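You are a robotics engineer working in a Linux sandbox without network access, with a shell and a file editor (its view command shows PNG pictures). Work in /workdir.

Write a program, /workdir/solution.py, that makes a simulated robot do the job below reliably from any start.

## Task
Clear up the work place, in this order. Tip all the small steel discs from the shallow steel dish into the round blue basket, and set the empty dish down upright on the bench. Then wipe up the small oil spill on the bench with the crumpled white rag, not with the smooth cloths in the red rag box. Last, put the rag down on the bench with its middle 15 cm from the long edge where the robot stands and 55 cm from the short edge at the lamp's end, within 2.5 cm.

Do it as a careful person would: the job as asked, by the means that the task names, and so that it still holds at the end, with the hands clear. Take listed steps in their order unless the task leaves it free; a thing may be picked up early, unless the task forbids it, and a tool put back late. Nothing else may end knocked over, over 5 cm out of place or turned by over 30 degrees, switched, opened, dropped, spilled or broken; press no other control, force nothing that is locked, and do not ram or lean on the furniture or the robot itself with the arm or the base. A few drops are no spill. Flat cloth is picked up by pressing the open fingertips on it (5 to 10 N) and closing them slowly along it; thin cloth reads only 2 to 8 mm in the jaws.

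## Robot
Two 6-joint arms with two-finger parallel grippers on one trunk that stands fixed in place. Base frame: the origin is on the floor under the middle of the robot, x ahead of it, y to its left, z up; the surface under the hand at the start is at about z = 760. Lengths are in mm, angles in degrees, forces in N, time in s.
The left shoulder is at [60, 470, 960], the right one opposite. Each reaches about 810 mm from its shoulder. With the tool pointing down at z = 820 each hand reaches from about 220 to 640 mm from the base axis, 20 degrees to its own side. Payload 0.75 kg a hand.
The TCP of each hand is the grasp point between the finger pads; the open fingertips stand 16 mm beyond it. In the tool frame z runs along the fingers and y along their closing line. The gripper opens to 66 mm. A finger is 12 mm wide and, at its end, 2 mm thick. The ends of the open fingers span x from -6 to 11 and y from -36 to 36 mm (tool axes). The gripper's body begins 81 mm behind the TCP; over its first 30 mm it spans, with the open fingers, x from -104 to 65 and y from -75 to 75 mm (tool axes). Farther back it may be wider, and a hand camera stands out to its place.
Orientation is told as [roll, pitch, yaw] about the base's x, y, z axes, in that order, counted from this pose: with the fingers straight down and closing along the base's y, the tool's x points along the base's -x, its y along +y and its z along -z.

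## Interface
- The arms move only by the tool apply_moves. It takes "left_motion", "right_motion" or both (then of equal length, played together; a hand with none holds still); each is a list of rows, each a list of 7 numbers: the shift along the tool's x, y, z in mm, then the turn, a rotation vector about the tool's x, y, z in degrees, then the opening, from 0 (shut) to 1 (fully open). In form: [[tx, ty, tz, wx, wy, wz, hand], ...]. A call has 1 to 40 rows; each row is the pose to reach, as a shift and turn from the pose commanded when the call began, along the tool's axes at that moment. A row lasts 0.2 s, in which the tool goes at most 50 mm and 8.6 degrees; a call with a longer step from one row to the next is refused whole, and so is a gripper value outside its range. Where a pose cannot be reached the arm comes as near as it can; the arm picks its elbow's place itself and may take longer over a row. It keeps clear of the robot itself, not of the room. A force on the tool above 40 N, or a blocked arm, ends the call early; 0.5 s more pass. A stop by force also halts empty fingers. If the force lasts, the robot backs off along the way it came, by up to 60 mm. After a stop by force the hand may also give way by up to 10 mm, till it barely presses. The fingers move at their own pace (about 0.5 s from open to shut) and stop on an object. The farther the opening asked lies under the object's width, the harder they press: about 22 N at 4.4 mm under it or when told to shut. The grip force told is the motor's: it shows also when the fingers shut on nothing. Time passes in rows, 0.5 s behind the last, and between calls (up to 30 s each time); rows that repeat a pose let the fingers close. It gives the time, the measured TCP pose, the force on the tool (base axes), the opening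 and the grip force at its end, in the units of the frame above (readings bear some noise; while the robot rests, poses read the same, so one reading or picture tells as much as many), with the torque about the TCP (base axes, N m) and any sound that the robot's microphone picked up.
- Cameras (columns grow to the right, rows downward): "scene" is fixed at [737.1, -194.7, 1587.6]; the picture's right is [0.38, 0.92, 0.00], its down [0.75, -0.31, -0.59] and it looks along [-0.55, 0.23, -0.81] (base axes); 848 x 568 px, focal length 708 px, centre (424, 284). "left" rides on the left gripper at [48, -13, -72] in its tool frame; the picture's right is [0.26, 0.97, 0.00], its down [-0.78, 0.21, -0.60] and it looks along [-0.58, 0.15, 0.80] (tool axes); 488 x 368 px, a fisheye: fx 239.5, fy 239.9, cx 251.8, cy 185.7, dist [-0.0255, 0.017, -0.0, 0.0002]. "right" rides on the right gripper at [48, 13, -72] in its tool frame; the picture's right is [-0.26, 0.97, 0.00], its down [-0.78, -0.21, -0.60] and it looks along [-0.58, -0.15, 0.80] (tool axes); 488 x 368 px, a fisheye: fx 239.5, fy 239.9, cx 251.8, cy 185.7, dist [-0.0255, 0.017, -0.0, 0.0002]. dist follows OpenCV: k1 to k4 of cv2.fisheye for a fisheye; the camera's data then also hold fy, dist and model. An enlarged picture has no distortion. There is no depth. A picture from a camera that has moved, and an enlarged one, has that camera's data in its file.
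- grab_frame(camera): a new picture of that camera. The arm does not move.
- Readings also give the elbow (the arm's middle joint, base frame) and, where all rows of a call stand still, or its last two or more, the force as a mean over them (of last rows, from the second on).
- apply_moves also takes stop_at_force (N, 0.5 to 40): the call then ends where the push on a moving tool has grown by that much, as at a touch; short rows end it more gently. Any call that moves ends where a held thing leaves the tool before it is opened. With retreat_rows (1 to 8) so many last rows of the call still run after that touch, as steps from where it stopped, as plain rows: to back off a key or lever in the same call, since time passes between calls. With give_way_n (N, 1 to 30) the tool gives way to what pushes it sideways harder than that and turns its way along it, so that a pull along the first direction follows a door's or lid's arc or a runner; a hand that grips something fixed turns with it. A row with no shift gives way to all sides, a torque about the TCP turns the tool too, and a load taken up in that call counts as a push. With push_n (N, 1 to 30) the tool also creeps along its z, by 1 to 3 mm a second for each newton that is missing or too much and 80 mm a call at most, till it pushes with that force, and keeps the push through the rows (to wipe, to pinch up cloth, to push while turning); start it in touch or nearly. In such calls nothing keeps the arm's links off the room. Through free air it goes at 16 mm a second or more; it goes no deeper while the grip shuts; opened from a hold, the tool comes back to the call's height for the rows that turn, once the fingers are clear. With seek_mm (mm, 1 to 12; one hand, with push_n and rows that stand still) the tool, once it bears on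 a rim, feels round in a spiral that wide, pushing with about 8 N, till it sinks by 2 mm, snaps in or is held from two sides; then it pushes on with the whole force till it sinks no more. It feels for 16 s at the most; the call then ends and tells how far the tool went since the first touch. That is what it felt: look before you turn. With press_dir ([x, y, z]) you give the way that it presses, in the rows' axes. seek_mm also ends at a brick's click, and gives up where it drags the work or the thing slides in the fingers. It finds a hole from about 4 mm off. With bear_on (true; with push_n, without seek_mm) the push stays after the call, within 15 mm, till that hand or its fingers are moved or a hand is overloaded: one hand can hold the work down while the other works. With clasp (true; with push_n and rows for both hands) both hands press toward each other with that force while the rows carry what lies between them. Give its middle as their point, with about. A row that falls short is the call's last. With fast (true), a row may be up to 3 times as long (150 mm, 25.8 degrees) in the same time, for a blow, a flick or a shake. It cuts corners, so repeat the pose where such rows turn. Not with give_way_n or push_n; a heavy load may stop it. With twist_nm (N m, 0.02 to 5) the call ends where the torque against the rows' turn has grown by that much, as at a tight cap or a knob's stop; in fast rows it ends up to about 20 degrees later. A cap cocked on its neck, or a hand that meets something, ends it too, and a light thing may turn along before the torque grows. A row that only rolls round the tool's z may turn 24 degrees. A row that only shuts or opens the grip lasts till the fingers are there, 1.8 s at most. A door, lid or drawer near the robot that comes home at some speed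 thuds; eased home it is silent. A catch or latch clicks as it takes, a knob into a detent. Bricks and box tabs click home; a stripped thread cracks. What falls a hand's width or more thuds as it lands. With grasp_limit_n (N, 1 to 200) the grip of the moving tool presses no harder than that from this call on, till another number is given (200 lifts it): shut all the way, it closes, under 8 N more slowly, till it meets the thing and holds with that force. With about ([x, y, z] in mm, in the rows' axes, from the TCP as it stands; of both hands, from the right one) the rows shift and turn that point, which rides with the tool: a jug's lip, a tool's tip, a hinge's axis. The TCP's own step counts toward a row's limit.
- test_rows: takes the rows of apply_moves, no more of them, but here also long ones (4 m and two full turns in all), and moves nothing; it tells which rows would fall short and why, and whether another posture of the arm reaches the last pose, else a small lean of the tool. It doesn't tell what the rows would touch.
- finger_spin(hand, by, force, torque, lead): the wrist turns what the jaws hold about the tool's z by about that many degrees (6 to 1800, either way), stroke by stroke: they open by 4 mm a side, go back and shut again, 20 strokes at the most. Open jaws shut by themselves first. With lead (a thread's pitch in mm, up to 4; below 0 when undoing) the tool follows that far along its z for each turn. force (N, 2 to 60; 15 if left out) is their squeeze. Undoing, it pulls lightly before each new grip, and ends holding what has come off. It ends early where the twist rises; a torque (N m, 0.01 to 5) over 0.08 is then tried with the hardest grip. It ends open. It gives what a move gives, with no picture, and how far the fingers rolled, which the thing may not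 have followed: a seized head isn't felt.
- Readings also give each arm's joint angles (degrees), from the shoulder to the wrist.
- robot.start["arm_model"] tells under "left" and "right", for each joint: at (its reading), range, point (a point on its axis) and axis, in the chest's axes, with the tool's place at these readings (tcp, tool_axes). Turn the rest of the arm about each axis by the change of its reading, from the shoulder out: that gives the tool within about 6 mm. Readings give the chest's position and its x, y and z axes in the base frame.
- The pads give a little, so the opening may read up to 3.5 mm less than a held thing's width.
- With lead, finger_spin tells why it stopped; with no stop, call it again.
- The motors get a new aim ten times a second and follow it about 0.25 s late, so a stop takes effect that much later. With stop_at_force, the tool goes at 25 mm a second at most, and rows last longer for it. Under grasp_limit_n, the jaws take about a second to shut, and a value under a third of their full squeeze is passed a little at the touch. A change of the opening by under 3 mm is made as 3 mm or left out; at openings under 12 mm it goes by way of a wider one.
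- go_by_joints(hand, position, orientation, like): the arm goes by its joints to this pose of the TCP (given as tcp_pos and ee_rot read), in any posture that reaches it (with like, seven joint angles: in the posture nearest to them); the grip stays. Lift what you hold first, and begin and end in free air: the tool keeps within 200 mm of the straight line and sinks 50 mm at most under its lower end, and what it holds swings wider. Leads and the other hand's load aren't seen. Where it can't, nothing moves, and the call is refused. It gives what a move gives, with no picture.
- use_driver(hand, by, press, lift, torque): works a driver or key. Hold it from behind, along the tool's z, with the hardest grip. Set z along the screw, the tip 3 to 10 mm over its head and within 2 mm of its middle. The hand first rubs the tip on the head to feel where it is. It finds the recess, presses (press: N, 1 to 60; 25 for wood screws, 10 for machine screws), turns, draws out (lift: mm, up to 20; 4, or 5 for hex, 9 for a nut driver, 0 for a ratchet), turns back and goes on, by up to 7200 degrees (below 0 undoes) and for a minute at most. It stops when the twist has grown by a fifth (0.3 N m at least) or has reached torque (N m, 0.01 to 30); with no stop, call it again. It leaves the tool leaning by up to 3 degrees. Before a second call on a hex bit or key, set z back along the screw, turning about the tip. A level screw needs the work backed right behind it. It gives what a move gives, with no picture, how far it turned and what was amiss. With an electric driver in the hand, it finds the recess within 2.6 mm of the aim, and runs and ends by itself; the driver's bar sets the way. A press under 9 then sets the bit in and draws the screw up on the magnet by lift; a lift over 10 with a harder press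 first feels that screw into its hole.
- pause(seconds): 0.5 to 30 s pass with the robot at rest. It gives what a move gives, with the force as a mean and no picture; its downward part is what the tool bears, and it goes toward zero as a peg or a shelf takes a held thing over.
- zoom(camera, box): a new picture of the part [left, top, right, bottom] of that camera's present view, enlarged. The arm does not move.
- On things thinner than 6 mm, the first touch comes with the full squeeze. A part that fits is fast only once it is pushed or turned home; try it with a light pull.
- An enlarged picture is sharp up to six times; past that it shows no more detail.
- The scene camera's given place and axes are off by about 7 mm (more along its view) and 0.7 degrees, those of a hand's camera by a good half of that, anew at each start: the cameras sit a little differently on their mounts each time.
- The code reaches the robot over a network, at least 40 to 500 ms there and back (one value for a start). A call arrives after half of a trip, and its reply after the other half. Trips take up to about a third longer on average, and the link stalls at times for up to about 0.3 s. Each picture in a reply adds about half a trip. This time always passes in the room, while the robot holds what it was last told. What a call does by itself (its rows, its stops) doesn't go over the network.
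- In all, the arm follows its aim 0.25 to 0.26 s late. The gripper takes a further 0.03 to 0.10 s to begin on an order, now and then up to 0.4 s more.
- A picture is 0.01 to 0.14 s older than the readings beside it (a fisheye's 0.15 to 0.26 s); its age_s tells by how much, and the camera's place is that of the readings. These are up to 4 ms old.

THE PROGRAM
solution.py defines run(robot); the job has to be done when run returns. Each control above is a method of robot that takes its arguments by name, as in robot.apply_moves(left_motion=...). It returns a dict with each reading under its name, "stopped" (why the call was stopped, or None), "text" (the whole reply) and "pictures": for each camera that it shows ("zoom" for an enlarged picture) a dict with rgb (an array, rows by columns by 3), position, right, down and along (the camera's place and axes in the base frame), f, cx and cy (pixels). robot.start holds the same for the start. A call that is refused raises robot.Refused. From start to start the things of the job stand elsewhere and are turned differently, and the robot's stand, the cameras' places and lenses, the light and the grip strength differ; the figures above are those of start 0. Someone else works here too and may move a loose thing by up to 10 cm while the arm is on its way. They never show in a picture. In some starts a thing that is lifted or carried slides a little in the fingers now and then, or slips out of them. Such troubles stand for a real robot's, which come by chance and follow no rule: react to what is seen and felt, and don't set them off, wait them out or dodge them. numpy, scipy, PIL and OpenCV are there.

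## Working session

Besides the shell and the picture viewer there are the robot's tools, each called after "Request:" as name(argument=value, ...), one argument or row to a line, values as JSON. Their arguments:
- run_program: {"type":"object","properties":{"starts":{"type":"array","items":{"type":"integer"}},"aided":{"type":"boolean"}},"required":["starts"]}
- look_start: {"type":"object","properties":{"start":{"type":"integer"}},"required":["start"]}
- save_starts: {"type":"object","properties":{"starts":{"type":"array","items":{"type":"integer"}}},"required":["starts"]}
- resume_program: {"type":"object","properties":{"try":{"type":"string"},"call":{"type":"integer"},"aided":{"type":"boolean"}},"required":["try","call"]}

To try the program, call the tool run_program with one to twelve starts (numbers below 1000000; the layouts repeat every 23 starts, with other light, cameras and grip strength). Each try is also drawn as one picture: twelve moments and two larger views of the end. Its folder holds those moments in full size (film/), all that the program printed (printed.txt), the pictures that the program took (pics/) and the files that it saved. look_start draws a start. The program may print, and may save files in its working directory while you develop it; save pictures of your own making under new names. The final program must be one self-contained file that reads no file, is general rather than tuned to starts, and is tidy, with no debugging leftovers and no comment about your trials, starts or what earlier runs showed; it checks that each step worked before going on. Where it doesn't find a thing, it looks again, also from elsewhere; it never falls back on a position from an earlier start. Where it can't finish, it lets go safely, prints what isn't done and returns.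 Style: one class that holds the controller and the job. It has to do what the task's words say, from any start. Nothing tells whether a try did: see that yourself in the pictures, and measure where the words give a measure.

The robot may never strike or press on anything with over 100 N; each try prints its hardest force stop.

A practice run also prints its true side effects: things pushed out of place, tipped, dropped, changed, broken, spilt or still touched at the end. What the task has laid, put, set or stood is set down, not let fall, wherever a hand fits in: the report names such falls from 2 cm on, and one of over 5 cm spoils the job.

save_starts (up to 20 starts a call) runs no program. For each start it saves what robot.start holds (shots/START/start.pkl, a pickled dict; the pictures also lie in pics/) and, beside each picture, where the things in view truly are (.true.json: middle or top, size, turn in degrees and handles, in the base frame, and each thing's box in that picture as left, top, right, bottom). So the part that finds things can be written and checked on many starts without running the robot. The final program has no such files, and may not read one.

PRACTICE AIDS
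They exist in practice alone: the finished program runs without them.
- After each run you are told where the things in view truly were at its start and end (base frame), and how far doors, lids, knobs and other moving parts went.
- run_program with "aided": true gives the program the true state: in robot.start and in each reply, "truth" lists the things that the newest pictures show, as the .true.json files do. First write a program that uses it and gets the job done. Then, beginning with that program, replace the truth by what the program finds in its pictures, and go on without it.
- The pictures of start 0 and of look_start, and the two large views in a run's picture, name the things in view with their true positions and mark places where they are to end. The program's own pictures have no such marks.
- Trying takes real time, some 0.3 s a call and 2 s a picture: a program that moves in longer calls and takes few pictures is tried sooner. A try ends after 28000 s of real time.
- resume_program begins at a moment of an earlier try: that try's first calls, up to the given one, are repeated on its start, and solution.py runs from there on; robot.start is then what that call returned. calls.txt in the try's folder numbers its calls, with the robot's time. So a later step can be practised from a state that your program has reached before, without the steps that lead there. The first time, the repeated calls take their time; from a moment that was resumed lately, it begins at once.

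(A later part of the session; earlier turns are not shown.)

```bash
cd /workdir; cat solution.py | sed -n 1,420p
```

```text
"""Clear up the work place: tip the discs into the basket, wipe up the oil, lay the rag down.

The arms' readings are off by some degrees, so every picture also refines a filter that holds
the joint offsets, the camera mounts and the places of the bench's edges, the basket and the
dish. All poses below are true poses in that map; they become commands only when an arm moves.
Lengths are in mm, angles in degrees.
"""
from contextlib import suppress
from types import SimpleNamespace

import cv2
import numpy as np
from scipy.ndimage import map_coordinates
from scipy.spatial.transform import Rotation

UP = np.array([0.0, 0.0, 1.0])
FINGERS_DOWN = np.diag([-1.0, 1.0, -1.0])
FULL_OPENING = 66.0
TIP_LENGTH = 16.0                           # fingertips beyond the TCP
TIP_CORNER = np.array([7.3, 34.0, 16.0])    # corner of an open fingertip, as the hand camera sees it
JOINTS = [0, 1, 3, 4, 5, 6]                 # the readings that belong to real joints

BENCH_Z = 760.0
FLAT_Z = BENCH_Z + 20.0                     # top of cloth and paper
CLUTTER_Z = BENCH_Z + 70.0                  # top of the other things on the bench
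PLATFORM_X, PLATFORM_Z = 200.0, 848.0       # front and top of the robot's own platform
GOAL = (145.0, 545.0)                       # the rag's place, counted from where the bench's green ends
LARGEST_RAG = 24000.0                       # square millimetres
MOST_PASSES = 9                             # of the rag over the spill
CELL = 2.0                                  # grid of the map
CELLS = np.dstack(np.mgrid[100:800:CELL, -600:800:CELL])
RIMS = {"dish": (55.0, BENCH_Z + 23.0), "basket": (82.0, BENCH_Z + 62.0)}    # radius, height

# Outlines of the hand (body, bracket, camera, wrist), its open fingers and the dish, in their own axes.
HAND = np.array([[x, y, z] for xs, ys, zs in (((-35, 35), (-75, 0, 75), (-81,)),
                                              ((-104, -70), (-25, 25), (-81, -111)),
                                              ((50, 78), (-35, 10), (-60, -95)),
                                              ((-40, 40), (-40, 40), (-205,)))
                 for x in xs for y in ys for z in zs], float)
FINGERS = np.array([[x, y, z] for xs, ys, z in (((-18, 33), (-68, 68), -42), ((0,), (-50, 50), -12))
                    for x in xs for y in ys], float)
DISH = np.array([[radius * np.cos(angle), radius * np.sin(angle), z]
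                 for angle in np.radians(range(0, 360, 30)) for radius, z in ((45, 0), (55, 23))])
DISH_FLARE = 25.0                           # lean of its wall
DISH_OPENING, DISH_RELEASE = 44.0, 28.0     # the jaws' gap on coming over the wall, and just before and after the grip
LOW_CARRY, HIGH_CARRY = 28.0, 105.0         # the dish's height over bare bench, and over the things on it
DISC_RADIUS = 10.0
DISC_OPENING = 36.0

# Layout of the filter's state. Each arm has joint offsets, a camera mount error and some play.
ARM_STATE = {"left": 0, "right": 18}
OFFSETS, MOUNT, PLAY = np.arange(6), np.arange(6, 12), np.arange(12, 18)
MAP_STATE = {"long": [36], "short": [37], "basket": [39, 40], "dish": [41, 42]}
SKEW = 38
PLAY_SPREAD = np.array([2.0, 2.0, 2.5, 0.3, 0.3, 0.2])
ARM_SPREAD = np.r_[1.2, 2.0, 2.5, 2.5, 3.5, 3.5, 3.5, 3.5, 5.0, 0.3, 0.3, 0.3, PLAY_SPREAD]
UNKNOWN = 300.0


def turn(degrees):
    """Rotation matrix of a rotation vector."""
    return cv2.Rodrigues(np.radians(np.asarray(degrees, float)))[0]


def turn_of(axes):
    """Rotation vector of a rotation matrix."""
    return Rotation.from_matrix(axes).as_rotvec(degrees=True)


def frame(axes, origin):
    pose = np.eye(4)
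    pose[:3, :3], pose[:3, 3] = axes, origin
    return pose


def place(pose, points):
    """Points given in the frame `pose`, told in the base frame."""
    return np.asarray(points, float) @ pose[:3, :3].T + pose[:3, 3]


def shifted(pose, by):
    return frame(pose[:3, :3], pose[:3, 3] + by)


def unit(vectors):
    return vectors / (np.linalg.norm(vectors, axis=-1, keepdims=True) + 1e-12)


def heading(degrees):
    return np.array([np.cos(np.radians(degrees)), np.sin(np.radians(degrees)), 0.0])


def ring(centre, radii, z):
    """Points on level circles, ten degrees apart."""
    return np.array([np.r_[centre, z] + radius * heading(angle) for radius in radii for angle in range(0, 360, 10)])


def tool_at(xy, z, yaw=0.0, pitch=0.0):
    """Pose of a tool that points down, leant back by `pitch` and then turned by `yaw`."""
    return frame(turn(UP * yaw) @ turn([0, pitch, 0]) @ FINGERS_DOWN, [xy[0], xy[1], z])


def between(first, last, step, step_turn):
    """Evenly spaced poses that lead from `first` to `last`."""
    way, swing = last[:3, 3] - first[:3, 3], turn_of(last[:3, :3] @ first[:3, :3].T)
    count = int(np.ceil(max(np.linalg.norm(way) / step, np.linalg.norm(swing) / step_turn, 1)))
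    return [frame(turn(swing * t) @ first[:3, :3], first[:3, 3] + way * t)
            for t in np.arange(1, count + 1) / count]


def dish_grip():
    """Pose of the tool, in the dish's axes, with its jaws flat on the flared wall."""
    axes = turn([0, DISH_FLARE, 0]) @ turn(UP * -90) @ FINGERS_DOWN
    height = DISH_RELEASE / 2 * np.sin(np.radians(DISH_FLARE))
    return frame(axes, [47.5, 0, height] - TIP_LENGTH * axes[:, 2])


def dish_at(xy, side, lift=0.0):
    """Pose of the upright dish whose gripped side faces the heading `side`."""
    return frame(turn(UP * side), [xy[0], xy[1], BENCH_Z + lift])


def lens_angle(angle, dist):
    square = angle * angle
    return angle * (1 + square * (dist[0] + square * (dist[1] + square * (dist[2] + square * dist[3]))))


def project(view, points):
    """Pixels at which a picture shows these points."""
    local = (np.asarray(points, float) - view.pose[:3, 3]) @ view.pose[:3, :3]
    if view.dist is None:
        flat = local[..., :2] / np.maximum(local[..., 2:], 1e-3)
    else:
        aside = np.linalg.norm(local[..., :2], axis=-1, keepdims=True) + 1e-9
        flat = local[..., :2] / aside * lens_angle(np.arctan2(aside, local[..., 2:]), view.dist)
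    return flat * view.focal + view.centre


def sight_lines(view, pixels):
    """Directions of these pixels in the camera's own axes."""
    flat = (np.asarray(pixels, float) - view.centre) / view.focal
    if view.dist is None:
        return unit(np.concatenate([flat, np.ones_like(flat[..., :1])], -1))
    bent = np.linalg.norm(flat, axis=-1, keepdims=True) + 1e-9
    angle = bent
    for _ in range(4):
        angle = angle * bent / lens_angle(angle, view.dist)
    return np.concatenate([flat / bent * np.sin(angle), np.cos(angle)], -1)


def on_level(camera, lines, z):
    """Where sight lines meet the level z; those that pass over it land far away."""
    rays = lines @ camera[:3, :3].T
    return camera[:2, 3] + rays[..., :2] * (camera[2, 3] - z) / np.maximum(-rays[..., 2:], 1e-3)


def edge_points(view, channel, z, least):
    """Sub-pixel edges of a channel, laid on the level z, with the direction in which it rises."""
    smooth = cv2.GaussianBlur(channel, (0, 0), 1.0)
    slope = np.dstack([cv2.Sobel(smooth, -1, 1, 0), cv2.Sobel(smooth, -1, 0, 1)]) / 8
    size = np.linalg.norm(slope, axis=2)
    rows, cols = np.nonzero((size > least) & ~view.hidden)
    pixels, across, here = np.c_[cols, rows], unit(slope[rows, cols]), size[rows, cols]
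    back, ahead = (map_coordinates(size, (pixels + s * across).T[::-1], order=1) for s in (-1, 1))
    peak = (here >= back) & (here > ahead)
    offset = 0.5 * (back - ahead)[peak] / (back - 2 * here + ahead)[peak]
    across = across[peak]
    pixels = pixels[peak] + 0.5 + offset[:, None] * across
    lines = sight_lines(view, pixels)
    points = on_level(view.pose, lines, z)
    step, along = (on_level(view.pose, sight_lines(view, pixels + d), z) - points
                   for d in (across, across[:, ::-1] * [-1, 1]))
    normals = unit(along[:, ::-1] * [-1, 1])
    grain = np.sum(step * normals, 1)
    steep = lines @ view.pose[2, :3] < -0.35
    return SimpleNamespace(lines=lines[steep], points=points[steep], grain=np.abs(grain)[steep],
                           normals=(normals * np.sign(grain)[:, None])[steep], z=z)


def some_of(edges, chosen, most=30):
    index = np.flatnonzero(chosen)
    index = index[np.argsort(np.arctan2(*(edges.points[index] - edges.points[index].mean(0) + 1e-3).T))]
    index = index[np.linspace(0, len(index) - 1, min(most, len(index))).astype(int)]
    return SimpleNamespace(lines=edges.lines[index], points=edges.points[index],
                           grain=edges.grain[index], z=edges.z)


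def circles(edges, radius):
    """Circles of about this radius whose edges rise inward: (share of the round seen, centre, edges)."""
    votes = edges.points + radius * edges.normals
    counts, xs, ys = np.histogram2d(*votes.T, bins=[np.arange(100, 900, 4), np.arange(-700, 900, 4)],
                                    weights=np.minimum(edges.grain, 3))
    counts = cv2.GaussianBlur(counts, (0, 0), 1.2)
    found = []
    for _ in range(5):
        row, col = np.unravel_index(counts.argmax(), counts.shape)
        cv2.circle(counts, (int(col), int(row)), 10, 0, -1)
        centre, size = np.array([xs[row], ys[col]]) + 2.0, radius
        for gate in (9, 6, 4, 2.5, 2, 2):
            inward = unit(centre - edges.points)
            off = np.linalg.norm(centre - edges.points, axis=1) - size
            on = (np.abs(off) < gate) & (np.sum(inward * edges.normals, 1) > 0.96)
            system = np.r_[np.c_[-inward[on], np.ones(on.sum())], np.eye(3) * 0.3]
            change = np.linalg.lstsq(system, np.r_[off[on], 0, 0, 0.3 * (radius - size)], rcond=None)[0]
            centre, size = centre + change[:2], size + change[2]
        sectors, members = np.unique(np.degrees(np.arctan2(*inward[on].T)) // 10, return_counts=True)
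        share = np.sum(members * np.median(edges.grain[on]) > 0.08 * radius) / 36 if on.any() else 0
        if share > 0.3 and abs(size / radius - 1) < 0.08:
            found.append((share, centre, some_of(edges, on)))
    return sorted(found, key=lambda circle: -circle[0])


def border(edges, inward, top):
    """The straight edge that has all of the bench's `top` on its side `inward` (an angle), or None."""
    facing = edges.normals @ heading(inward)[:2] > 0.95
    best, most = None, 30
    for angle in inward + np.arange(-9, 9.1, 0.5):
        normal = heading(angle)[:2]
        depth = edges.points @ normal
        near = facing & (np.abs(depth - np.percentile(top @ normal, 0.1)) < 20)
        for level in np.unique(np.round(depth[near] / 2) * 2):
            on = near & (np.abs(depth - level) < 1 + 0.5 * edges.grain)
            if on.sum() > most and np.ptp(edges.points[on] @ heading(angle + 90)[:2]) > 120:
                best, most = on, on.sum()
    return None if best is None else some_of(edges, best)


def colours(rgb):
    """Masks of the bench's green, the basket's blue and of white or grey."""
    red, green, blue = cv2.GaussianBlur(rgb.astype(np.float32), (0, 0), 0.8).transpose(2, 0, 1)
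    return SimpleNamespace(
        bench=(green - red > 0.2 * green + 8) & (np.abs(blue - green) < 0.45 * (green - red)),
        blue=(blue - green > 0.17 * blue + 5) & (blue - red > 0.3 * blue),
        white=(red > 80) & (np.abs(green - red) < 0.19 * green) & (np.abs(blue - green) < 0.2 * green))


def cell_of(points):
    """Row and column of the map's cell at each point."""
    cells = ((np.asarray(points)[..., :2] - CELLS[0, 0]) / CELL).astype(int)
    return tuple(cells.clip(0, np.array(CELLS.shape[:2]) - 1).T)


def disc(radius):
    """A round kernel on the map's cells."""
    size = 2 * round(radius / CELL) + 1
    return cv2.getStructuringElement(cv2.MORPH_ELLIPSE, (size, size))


def grown(mask, by):
    return cv2.dilate(mask.astype(np.uint8), disc(by)) > 0


def opened(mask, by):
    return cv2.morphologyEx(mask.astype(np.uint8), cv2.MORPH_OPEN, disc(by)) > 0


def closed(mask, by):
    return cv2.morphologyEx(mask.astype(np.uint8), cv2.MORPH_CLOSE, disc(by)) > 0


def depth_in(mask):
    """For each cell, the distance to the nearest cell outside the mask."""
    return cv2.distanceTransform(mask.astype(np.uint8), cv2.DIST_L2, 5) * CELL


def patches(mask, cores, reach, bench, shown):
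    """Share a mask out among the cores within `reach`, and tell what borders on each part."""
    if not cores.any():
        return
    apart, nearest = cv2.distanceTransformWithLabels((~cores).astype(np.uint8), cv2.DIST_L2, 5)
    for label in np.unique(nearest):
        cells = mask & (nearest == label) & (apart * CELL <= reach)
        if cells.any():
            fringe = grown(cells, 8) & ~grown(cells, 4)
            yield SimpleNamespace(points=CELLS[cells], centre=CELLS[cells].mean(0), area=cells.sum() * CELL ** 2,
                                  on_bench=(bench & shown)[fringe].mean(), cut=1 - shown[fringe].mean())


def outermost_disc(points):
    """The middle of the disc that lies most by itself among these cells."""
    apart = np.linalg.norm(points[:, None] - points, axis=2)
    return points[np.argmax(np.sum((apart < DISC_RADIUS) - 0.2 * (apart < 2 * DISC_RADIUS), axis=1))]


class ClearUp:
    def __init__(self, robot):
        self.robot = robot
        self.mishaps = (RuntimeError, ValueError, IndexError, cv2.error, robot.Refused)
        self.reading = robot.start
        self.model = robot.start["arm_model"]
        self.chest = np.array(robot.start["chest position"], float)
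        self.aim = {hand: self.read_pose(hand) for hand in ARM_STATE}
        self.opening = {hand: 1.0 for hand in ARM_STATE}
        self.last_look = dict(self.aim)
        self.mount_known = set()
        self.mapped = set()
        self.tops = np.full(CELLS.shape[:2], CLUTTER_Z)
        self.holding = {hand: None for hand in ARM_STATE}
        self.paper = np.zeros(CELLS.shape[:2], bool)
        self.trail = []
        self.undone = set()
        self.spill = self.rag = None
        self.passes = 0
        self.rag_laid = False
        self.state = np.zeros(43)
        self.cover = np.diag(np.r_[ARM_SPREAD, ARM_SPREAD, UNKNOWN, UNKNOWN, 3.0, [UNKNOWN] * 4] ** 2)
        for hand in ARM_STATE:
            self.assume_small_tip_error(hand)

    # Kinematics

    def read_pose(self, hand):
        axes = Rotation.from_euler("xyz", self.reading[hand + "_ee_rot"], degrees=True).as_matrix()
        return frame(axes @ FINGERS_DOWN, self.reading[hand + "_tcp_pos"])

    def read_joints(self, hand):
        return np.array(self.reading[hand + "_joint angles"], float)[JOINTS]

    def forward(self, hand, joints):
        """The tool's pose at these joint angles, and its change for a degree of each joint."""
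        model, pose = self.model[hand], frame(np.eye(3), self.chest)
        axes, points = [], []
        for index, angle in zip(JOINTS, joints):
            axis, point = unit(np.array(model["axis"][index])), np.array(model["point"][index])
            axes.append(pose[:3, :3] @ axis)
            points.append(place(pose, point))
            swing = turn(axis * (angle - model["at"][index]))
            pose = pose @ frame(swing, point - swing @ point)
        pose = pose @ frame(turn(turn_of(np.transpose(model["tool_axes"]))), model["tcp"])
        return pose, np.c_[np.radians(np.cross(axes, pose[:3, 3] - np.array(points))), axes].T

    def inverse(self, hand, target, joints=None):
        """Joint angles near `joints` (or with the elbow up) that reach a pose, or None."""
        if joints is None:
            reach = target[:3, 3] - self.shoulder(hand)
            side = -1 if hand == "left" else 1
            waist = side * np.degrees(np.arctan2(reach[1], reach[0]))
            yaw = np.degrees(np.arctan2(-target[0, 1], target[1, 1]))
            joints = np.array([waist, 15, 95, 0, 70, (waist - side * yaw + 180) % 360 - 180])
        for _ in range(40):
            pose, jacobian = self.forward(hand, joints)
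            miss = np.r_[target[:3, 3] - pose[:3, 3], turn_of(target[:3, :3] @ pose[:3, :3].T)]
            if np.abs(miss).max() < 0.1:
                low, high = np.array(self.model[hand]["range"])[JOINTS].T
                return joints if np.all((joints > low + 6) & (joints < high - 6)) and joints[2] > 22 else None
            change = np.linalg.solve(jacobian.T @ jacobian + 0.002 * np.eye(6), jacobian.T @ miss)
            joints = joints + change * min(1, 20 / np.abs(change).max())
        return None

    def shoulder(self, hand):
        return self.chest + self.model[hand]["point"][1]

    def true_pose(self, hand, joints, read, state):
        """Where the tool truly is when it reads `read` at these joint angles."""
        arm = state[ARM_STATE[hand]:]
        pose = self.forward(hand, joints + arm[OFFSETS])[0] @ np.linalg.inv(self.forward(hand, joints)[0]) @ read
        return frame(turn(arm[PLAY][3:]) @ pose[:3, :3], pose[:3, 3] + arm[PLAY][:3])

    def tool(self, hand):
        return self.true_pose(hand, self.read_joints(hand), self.read_pose(hand), self.state)

    def joints_for(self, hand, pose, near=None):
        """The joint readings at which the tool truly has this pose, or None."""
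        arm = self.state[ARM_STATE[hand]:]
        bare = frame(turn(-arm[PLAY][3:]) @ pose[:3, :3], pose[:3, 3] - arm[PLAY][:3])
        joints = self.inverse(hand, bare, None if near is None else near + arm[OFFSETS])
        return None if joints is None else joints - arm[OFFSETS]

    def at_ease(self, hand, pose):
        """Whether a pose is in reach with the wrist neither straight nor wound up."""
        joints = self.joints_for(hand, pose)
        return joints is not None and joints[4] > 28 and abs(joints[5]) < 155

    def joint_path(self, hand, poses, near):
        """Joint readings along a row of close poses, or None where the arm cannot follow smoothly."""
        path = []
        for pose in poses:
            joints = self.joints_for(hand, pose, near)
            if joints is None or (path and np.abs(joints - near).max() > 25):
                return None
            path.append(joints)
            near = joints
        return path

    # The filter

    def assume_small_tip_error(self, hand):
        """The joints' offsets turn the tool by degrees but shift it by only some millimetres."""
        side = 1 if hand == "left" else -1
        jacobian = self.forward(hand, self.inverse(hand, tool_at((380, 150 * side), BENCH_Z + 150)))[1]
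        index = ARM_STATE[hand] + OFFSETS
        self.fuse(lambda state: jacobian[:3] @ state[index] / 7.0, index)

    def fuse(self, misfit, index, gate=np.inf):
        """Update the state by a misfit (in standard deviations) unless it surprises by over `gate`."""
        state, cover = self.state.copy(), self.cover
        for _ in range(3):
            miss, jacobian = misfit(state), np.zeros((len(misfit(state)), len(state)))
            for i in index:
                jacobian[:, i] = (misfit(state + 0.01 * np.eye(len(state))[i]) - miss) / 0.01
            news = jacobian @ (state - self.state) - miss
            spread = jacobian @ cover @ jacobian.T + np.eye(len(miss))
            gain = np.linalg.solve(spread, jacobian @ cover).T
            state = self.state + gain @ news
        if news @ np.linalg.solve(spread, news) > gate:
            return False
        cover = cover - gain @ spread @ gain.T
        self.state, self.cover = state, (cover + cover.T) / 2
        return True

    def relocate(self, name, position):
        """Start a thing's place in the map afresh."""
        index = MAP_STATE[name]
        self.cover[index, :] = self.cover[:, index] = 0
        self.cover[index, index] = UNKNOWN ** 2
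        self.state[index] = position

    def where(self, name):
        return self.state[MAP_STATE[name]].copy()
```

```bash
cd /workdir; cat solution.py | sed -n 420,800p
```

```text
    def inside(self, name, points, state=None):
        """How far points lie inside an edge of the bench or a rim."""
        state = self.state if state is None else state
        if name in RIMS:
            return RIMS[name][0] - np.linalg.norm(points - state[MAP_STATE[name]], axis=-1)
        inward = heading(state[SKEW] + (0 if name == "long" else -90))[:2]
        return points @ inward - state[MAP_STATE[name][0]]

    def camera_pose(self, view, state):
        mount = state[ARM_STATE[view.hand] + MOUNT]
        mounted = frame(turn(mount[3:]) @ view.mounted[:3, :3], view.mounted[:3, 3] + mount[:3])
        return self.true_pose(view.hand, view.joints, view.read, state) @ mounted

    def fuse_edges(self, view, name, edges):
        """Refine the map and the arm's errors by one thing's edges. A rim may have been moved."""
        def misfit(state):
            points = on_level(self.camera_pose(view, state), edges.lines, edges.z)
            return self.inside(name, points, state) / edges.grain

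        index = np.r_[ARM_STATE[view.hand] + np.arange(18), MAP_STATE[name], SKEW]
        fused = name in self.mapped and self.fuse(misfit, index, gate=30)
        if not fused and (name in RIMS or name not in self.mapped):
            self.relocate(name, edges.centre if name in RIMS else
                          self.where(name) + self.inside(name, edges.points).mean())
            fused = self.fuse(misfit, index, gate=30)
        view.pose = self.camera_pose(view, self.state)
        return fused

    def fuse_fingertips(self, view):
        """Find the camera's place on the hand from the corners of the open fingertips."""
        corners, seen = TIP_CORNER * [[1, -1, 1], [1, 1, 1]], []
        tool = self.tool(view.hand)
        light = cv2.GaussianBlur(view.rgb.max(2).astype(np.float32), (0, 0), 0.7)
        for corner in corners:
            guess, beyond = project(view, place(tool, [corner, corner + [1, 0, 1]]))
            left, top = np.round(guess).astype(int) - 32
            patch = cv2.resize(light[top:top + 64, left:left + 64], None, fx=4, fy=4)
            dark, bright = np.percentile(patch, [8, 60])
            finger = cv2.morphologyEx((patch < dark + 0.4 * (bright - dark)).astype(np.uint8), cv2.MORPH_OPEN,
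                                      cv2.getStructuringElement(cv2.MORPH_ELLIPSE, (9, 9)))
            count, labels, stats, _ = cv2.connectedComponentsWithStats(finger)
            if count < 2 or bright - dark < 35:
                return
            pixels = np.argwhere(labels == 1 + stats[1:, cv2.CC_STAT_AREA].argmax())[:, ::-1]
            out = pixels @ unit(beyond - guess)
            seen.append((pixels[out > out.max() - 1.5].mean(0) + 0.5) / 4 + [left, top])

        def misfit(state):
            camera = SimpleNamespace(**{**vars(view), "pose": self.camera_pose(view, state)})
            tips = place(self.true_pose(view.hand, view.joints, view.read, state), corners)
            return (project(camera, tips) - seen).ravel()

        if self.fuse(misfit, ARM_STATE[view.hand] + MOUNT, gate=20):
            self.mount_known.add(view.hand)
            view.pose = self.camera_pose(view, self.state)

    # Seeing

    def view_of(self, hand, picture):
        """A hand camera's picture with its true pose and the mask of what the hand hides."""
        read = self.read_pose(hand)
        given = frame(turn(turn_of(np.c_[picture["right"], picture["down"], picture["along"]])), picture["position"])
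        view = SimpleNamespace(
            hand=hand, rgb=picture["rgb"], joints=self.read_joints(hand), read=read, seen=set(),
            mounted=np.linalg.inv(read) @ given, centre=np.array([picture["cx"], picture["cy"]]),
            focal=np.array([picture["f"], picture.get("fy", picture["f"])]),
            dist=picture["dist"] if picture.get("model") == "fisheye" else None)
        view.pose = self.camera_pose(view, self.state)
        if hand not in self.mount_known and view.dist is not None and self.opening[hand] == 1:
            self.fuse_fingertips(view)
        hidden = np.zeros(view.rgb.shape[:2], np.uint8)
        half = self.reading[hand + "_width"] / 2
        for side in (-1, 1):
            finger = [[x, side * (half + y), z]
                      for low, high, thick, z in ((-5, 9, 4, 18), (-18, 33, 35, -42), (-25, 30, 45, -62))
                      for x in (low, high) for y in (-1, thick)]
            outline = project(view, place(self.tool(hand), finger)).clip(-1e4, 1e4)
            cv2.fillConvexPoly(hidden, cv2.convexHull(outline.astype(np.int32)), 1)
        margin = 9 if hand in self.mount_known else 35
        view.hidden = cv2.dilate(hidden, np.ones((margin, margin), np.uint8), borderValue=1) > 0
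        if view.dist is not None:
            rows, cols = np.indices(hidden.shape)
            view.hidden |= (np.hypot(cols - view.centre[0], rows - view.centre[1]) > 245) | (rows > 0.9 * len(rows))
        view.colours = colours(view.rgb)
        return view

    def register(self, view, names):
        """Find these things in a picture and refine the map, and with it the picture's pose."""
        now, before = view.read, self.last_look[view.hand]
        moved = np.linalg.norm(now[:3, 3] - before[:3, 3]) + 3 * np.linalg.norm(turn_of(now[:3, :3] @ before[:3, :3].T))
        keep, index = np.exp(-0.02 - moved / 400), ARM_STATE[view.hand] + PLAY
        self.last_look[view.hand] = now
        self.state[index] *= keep
        self.cover[index, :] *= keep
        self.cover[:, index] *= keep
        self.cover[index, index] += (1 - keep ** 2) * PLAY_SPREAD ** 2
        view.pose = self.camera_pose(view, self.state)
        for name in names:
            edges = self.find_rim(view, name) if name in RIMS else self.find_border(view, name)
            if edges is not None and self.fuse_edges(view, name, edges):
                view.seen.add(name)
                self.mapped.add(name)

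    def find_border(self, view, name):
        red, green, _ = view.rgb.astype(np.float32).transpose(2, 0, 1)
        plain = cv2.erode((view.colours.bench & ~view.hidden).astype(np.uint8), np.ones((3, 3), np.uint8))
        lines = sight_lines(view, np.argwhere(plain)[::5, ::-1] + 0.5)
        top = on_level(view.pose, lines[lines @ view.pose[2, :3] < -0.3], BENCH_Z)
        if len(top) < 500:
            return None
        return border(edge_points(view, green - red, BENCH_Z, 5), 0 if name == "long" else -90, top)

    def find_rim(self, view, name):
        radius, z = RIMS[name]
        red, green, blue = view.rgb.astype(np.float32).transpose(2, 0, 1)
        edges = edge_points(view, red - green if name == "dish" else blue - green, z, 4)
        for share, centre, rim in circles(edges, radius):
            if np.median(rim.grain) > 3.5 or (name in self.mapped and np.linalg.norm(centre - self.where(name)) > 200):
                continue
            if name == "dish":
                inner = self.sample(view, view.colours.white, ring(centre, [0.3 * radius, 0.6 * radius], z))
            else:
                inner = self.sample(view, view.colours.blue, ring(centre, [0.95 * radius], z))
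            outer = self.sample(view, view.colours.bench, ring(centre, [radius + 4], z))
            if len(inner) > 8 and inner.mean() > 0.5 and share > 0.6 * outer.sum() / 36:
                rim.centre = centre
                return rim
        return None

    @staticmethod
    def sample(view, image, points):
        """An image's values at those of the points that the picture shows."""
        cols, rows = np.floor(project(view, points)).T
        shown = (rows >= 0) & (rows < image.shape[0]) & (cols >= 0) & (cols < image.shape[1])
        rows, cols = rows[shown].astype(int), cols[shown].astype(int)
        return image[rows, cols][~view.hidden[rows, cols]]

    @staticmethod
    def from_above(view, image, z):
        """An image laid onto the map's cells at the level z, and the mask of the cells that it shows."""
        points = np.dstack([CELLS, np.full(CELLS.shape[:2], z)])
        pixels = (project(view, points) - 0.5).astype(np.float32)
        shown = cv2.remap((~view.hidden).astype(np.uint8), pixels, None, cv2.INTER_NEAREST) > 0
        steep = unit(points - view.pose[:3, 3])[..., 2] < -0.4
        return cv2.remap(image.astype(np.float32), pixels, None, cv2.INTER_LINEAR), shown & steep

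    def take_in(self, hand, picture, names):
        view = self.view_of(hand, picture)
        self.register(view, names)
        for colour, top in ((view.colours.bench, BENCH_Z), (view.colours.white, FLAT_Z)):
            share, shown = self.from_above(view, colour, BENCH_Z)
            self.tops[shown & (share > 0.5) & (self.tops > top)] = top
        return view

    def look(self, hand, names=("basket", "dish", "long", "short"), at_rest=False):
        if not at_rest:
            self.call("pause", seconds=0.5)
        return self.take_in(hand, self.robot.grab_frame(camera=hand)["pictures"][hand], names)

    def close_view(self, hand, xy):
        """An enlarged picture of the bench round a place."""
        view = self.look(hand, ("basket", "long"))
        pixels = project(view, ring(xy, [75], BENCH_Z))
        box = np.r_[pixels.min(0), pixels.max(0)].clip(0, np.tile(view.rgb.shape[1::-1], 2))
        return self.view_of(hand, self.robot.zoom(camera=hand, box=box.astype(int).tolist())["pictures"]["zoom"])

    def discs_in_dish(self, view):
        """Whether the small dark holes of discs show on the dish's floor."""
        holes = cv2.morphologyEx(cv2.GaussianBlur(view.rgb.max(2), (0, 0), 0.8), cv2.MORPH_BLACKHAT, np.ones((9, 9)))
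        holes, shown = self.from_above(view, holes, BENCH_Z + 6)
        return bool(np.any(holes[shown & (self.inside("dish", CELLS) > 18)] > 28))

    def stray_discs(self, view):
        """Patches of one or some discs on what has been bare bench."""
        return [patch for patch in self.white_things(view, BENCH_Z + 2, 12)
                if 120 < patch.area < 4000 and patch.on_bench > 0.4 and patch.cut < 0.3
                and self.inside("basket", patch.centre) < 25 and self.inside("long", patch.centre) > 0
                and np.linalg.norm(patch.centre - view.pose[:2, 3]) < 280
                and np.mean(self.tops[cell_of(patch.points)] == BENCH_Z) > 0.8]

    def white_things(self, view, z, thinnest, known=False):
        """White patches, parted wherever they are thinner than `thinnest`; `known` cells count as bench."""
        white, shown = self.from_above(view, view.colours.white, z)
        bench = (self.from_above(view, view.colours.bench, z)[0] > 0.5) | known
        at_rim = CELLS + (view.pose[:2, 3] - CELLS) * (RIMS["dish"][1] - z) / (view.pose[2, 3] - z)
        beside_dish = np.maximum(self.inside("dish", CELLS), self.inside("dish", at_rim)) < -6
        white = (white > 0.5) & shown & beside_dish & (self.inside("long", CELLS) > -25)
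        white = closed(white, 4) & np.logical_not(known)
        return list(patches(white, depth_in(white) >= thinnest / 2, 1.1 * thinnest, bench, shown))

    def rag_in(self, view, near=None):
        """The rag: a white patch on the bench that is smaller than a sheet of paper.

        Near the place where it was, it may also be bunched up or lie partly on paper that was seen before.
        """
        searches = [(40, False, 7000, 0.7), (64, False, 7000, 0.7)]
        if near is not None:
            searches.append((16, grown(self.paper, 8), 2000, 0.5))
        for thinnest, known, least, bare in searches:
            things = self.white_things(view, BENCH_Z + 8, thinnest, known)
            found = [patch for patch in things if least < patch.area < LARGEST_RAG and patch.on_bench > bare
                     and (near is None or np.linalg.norm(patch.centre - near) < 150)]
            if found:
                for patch in things:
                    self.paper[cell_of(patch.points)] |= patch.area > LARGEST_RAG and known is False
                return max(found, key=lambda patch: patch.area * patch.on_bench ** 2)
        return None

    def oil_in(self, view):
        """Patches that are yellower than the bench, and the mask of the cells that could be judged."""
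        light, shown = self.from_above(view, (view.rgb / 255.0) ** 2.2, BENCH_Z)
        bench = (self.from_above(view, view.colours.bench, BENCH_Z)[0] > 0.5) & shown
        white = self.from_above(view, view.colours.white, BENCH_Z)[0] > 0.5
        if bench.sum() < 500:
            return [], bench
        red, green, blue = cv2.GaussianBlur(light, (0, 0), 0.8).transpose(2, 0, 1)
        usual = np.median((green - red)[bench])
        yellow = (green - blue - np.median((green - blue)[bench]) / usual * (green - red)) / usual
        shown &= ~grown(opened(white, 14), 12) & (self.inside("basket", CELLS) < 0) & (self.inside("long", CELLS) > 8)
        oil = shown & (yellow > 0.12) & (green + blue - 2 * red < 1.75 * usual)
        return [patch for patch in patches(oil, grown(opened(oil, 2), 4), 2, bench | white, shown)
                if patch.on_bench > 0.6], shown

    def room(self, level):
        """For each cell, how far it lies outside all things that rise above a level; the dish does not count."""
        free = closed(self.tops <= level, 4) | (self.inside("dish", CELLS) > -10)
        free &= (self.inside("basket", CELLS) < -2) & (CELLS[..., 0] > PLATFORM_X)
        return depth_in(free) - depth_in(~free)

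    @staticmethod
    def clearance(room, points):
        """How far points stay from the things on the bench and from the robot's platform."""
        above = points[:, 2] - np.where(points[:, 0] < PLATFORM_X + 10, PLATFORM_Z, CLUTTER_Z)
        return np.maximum(room[cell_of(points)], above).min()

    def goal(self):
        inward = np.array([heading(self.state[SKEW] + angle)[:2] for angle in (0, -90)])
        return np.linalg.solve(inward, np.r_[self.where("long"), self.where("short")] + GOAL)

    def free_spot(self, near, radius, allowed=True):
        """The nearest place with bare bench all round it, or else the roomiest one near by."""
        room = np.minimum(self.room(BENCH_Z), self.inside("long", CELLS) + 5)
        cost = np.linalg.norm(CELLS - near, axis=2) + 8 * np.maximum(radius - room, 0) + np.where(allowed, 0, 1e3)
        return CELLS[np.unravel_index(cost.argmin(), cost.shape)]

    # Moving

    def call(self, control, **arguments):
        self.reading = getattr(self.robot, control)(**arguments)
        return not self.reading["stopped"]

    def holds(self, hand):
        return self.opening[hand] == 0 and 0.8 < self.reading[hand + "_width"] < 30

    def travel(self, hand, pose):
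        """Go by the joints, with an empty hand, to a pose in free air; tells whether it is in reach."""
        joints = self.joints_for(hand, pose)
        if joints is None:
            return False
        self.rise(hand, 125)
        aim = self.forward(hand, joints)[0]
        angles = Rotation.from_matrix(aim[:3, :3] @ FINGERS_DOWN).as_euler("xyz", degrees=True)
        if not self.call("go_by_joints", hand=hand, position=aim[:3, 3].tolist(), orientation=angles.tolist(),
                         like=np.insert(joints, 2, 0).tolist()):
            self.aim[hand] = self.read_pose(hand)
            raise RuntimeError(f"the {hand} arm was stopped on its way")
        self.aim[hand] = aim
        return True

    def play(self, hand, aims, openings=None, **options):
        """Send commanded poses as rows. With push_n, the rows go on at the height that the push has found."""
        openings = [self.opening[hand]] * len(aims) if openings is None else openings
        start = self.aim[hand]
        for first in range(0, len(aims), 40):
            rows = []
            for aim, opening in zip(aims[first:first + 40], openings[first:]):
                step = np.linalg.inv(start) @ aim
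                rows.append([*step[:3, 3].tolist(), *turn_of(step[:3, :3]).tolist(), float(opening)])
            done = self.call("apply_moves", **{hand + "_motion": rows}, **options)
            start, self.aim[hand], self.opening[hand] = aim, aim, opening
            if not done:
                self.aim[hand] = self.read_pose(hand)
                if self.reading[hand + "_width"] > 30:
                    self.opening[hand] = min(self.reading[hand + "_width"] / FULL_OPENING, 0.98)
                raise RuntimeError(self.reading["stopped"])
            if "push_n" in options:
                self.aim[hand] = shifted(aim, UP * (self.read_pose(hand)[2, 3] - aim[2, 3]))

    def aims_along(self, hand, poses, step, step_turn=6.0):
        """The commands that lead the tool on straight lines through these poses."""
        aims, joints, last = [self.aim[hand]], self.read_joints(hand), self.tool(hand)
        for pose in poses:
            path = self.joint_path(hand, between(last, pose, 40, 8), joints)
            if path is None:
                raise RuntimeError(f"the {hand} arm cannot reach that far")
            joints, last = path[-1], pose
            aims += between(aims[-1], self.forward(hand, joints)[0], step, step_turn)
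        return aims[1:]

    def move(self, hand, poses, step=30.0, step_turn=6.0, opening=None):
        aims = self.aims_along(hand, poses, step, step_turn)
        self.play(hand, aims, None if opening is None else [opening] * len(aims))

    def nudge(self, hand, by, step=10.0):
        """Shift the command, whatever the soft joints have made of it so far."""
        self.play(hand, between(self.aim[hand], shifted(self.aim[hand], by), step, 6))

    def rise(self, hand, height):
        """Go straight up, if the tool is lower than this over the bench."""
        short = BENCH_Z + height - self.aim[hand][2, 3]
        if short > 10:
            self.nudge(hand, UP * short, 25)

    def centre_over(self, hand, xy, within):
        """Make up for the joints' give until the tool is over a place."""
        for _ in range(3):
            miss = xy - self.tool(hand)[:2, 3]
            if np.linalg.norm(miss) < within:
                break
            self.nudge(hand, np.r_[miss, 0])

    def press(self, hand, force, aims=None, openings=None):
        """Bear down on the bench, standing still or along these commands."""
        aims = aims or [self.aim[hand]] * (6 if openings is None else len(openings))
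        self.play(hand, aims, openings, push_n=force, press_dir=(-self.aim[hand][2, :3]).tolist())

    def set_jaws(self, hand, opening, rows=3):
        openings = [*np.linspace(self.opening[hand], opening, rows + 1)[1:], opening]
        self.play(hand, [self.aim[hand]] * len(openings), openings)

    def close_along_bench(self, hand, force):
        """Shut the fingers slowly while they bear down, and go on when a fold escapes them on the way."""
        for tries_left in range(6, -1, -1):
            opening = self.reading[hand + "_width"] / FULL_OPENING
            try:
                return self.press(hand, force, openings=np.r_[np.arange(opening, 0, -1 / 12)[1:], 0, 0, 0, 0])
            except RuntimeError as error:
                if "left the tool" not in str(error) or not tries_left:
                    raise

    def park(self, hand):
        self.travel(hand, tool_at((300, 330 if hand == "left" else -330), BENCH_Z + 290))

    def facing(self, hand, xy, height, pitch, swing=0.0):
        """Pose of a tool over a place, turned by `swing` from facing away from its shoulder."""
        away = xy - self.shoulder(hand)[:2]
        return tool_at(xy, BENCH_Z + height, np.degrees(np.arctan2(away[1], away[0])) + swing, pitch)

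    def reaching(self, hand, xy, spare):
        """The easiest pose with the fingertips on a place, the hand clear of things and reach to spare, or None."""
        outward, room = unit(xy - self.shoulder(hand)[:2]), self.room(FLAT_Z)
        poses = []
        for pitch in (0, -8, 10, -16, 20, -24, -32):
            for swing in (0, -30, 30, -60, 60, -90, 90):
                axes = self.facing(hand, xy, 0, pitch)[:3, :3] @ turn(UP * swing)
                pose = frame(axes, np.r_[xy, BENCH_Z] - TIP_LENGTH * axes[:, 2])
                lack = max(3 - self.clearance(room, place(pose, np.r_[HAND, FINGERS])), 0)
                poses.append((10 * lack + abs(pitch) + abs(swing) / 6, pose))
        poses.sort(key=lambda option: option[0])
        for cost, pose in poses:
            if cost < poses[0][0] + 60 and all(self.at_ease(hand, shifted(pose, [*outward * spare, up]))
                                               for up in (0, 120)):
                return pose
        return None

    def hand_for(self, xy, hands=("left", "right"), spare=20.0):
        """The first of these hands that reaches a place, and its pose there."""
        for hand in hands:
            pose = self.reaching(hand, xy, spare)
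            if pose is not None:
                return hand, pose
        raise RuntimeError("a thing lies out of reach")

    # Searching

    def look_down_on(self, hand, xy, height=220.0, swing=0.0):
        """Look at a place so that it shows just over the gap between the open fingers."""
        side = -1 if hand == "left" else 1
        for pitch in (0, -10, -20, -30):
            pose = self.facing(hand, xy, height, pitch, swing)
```

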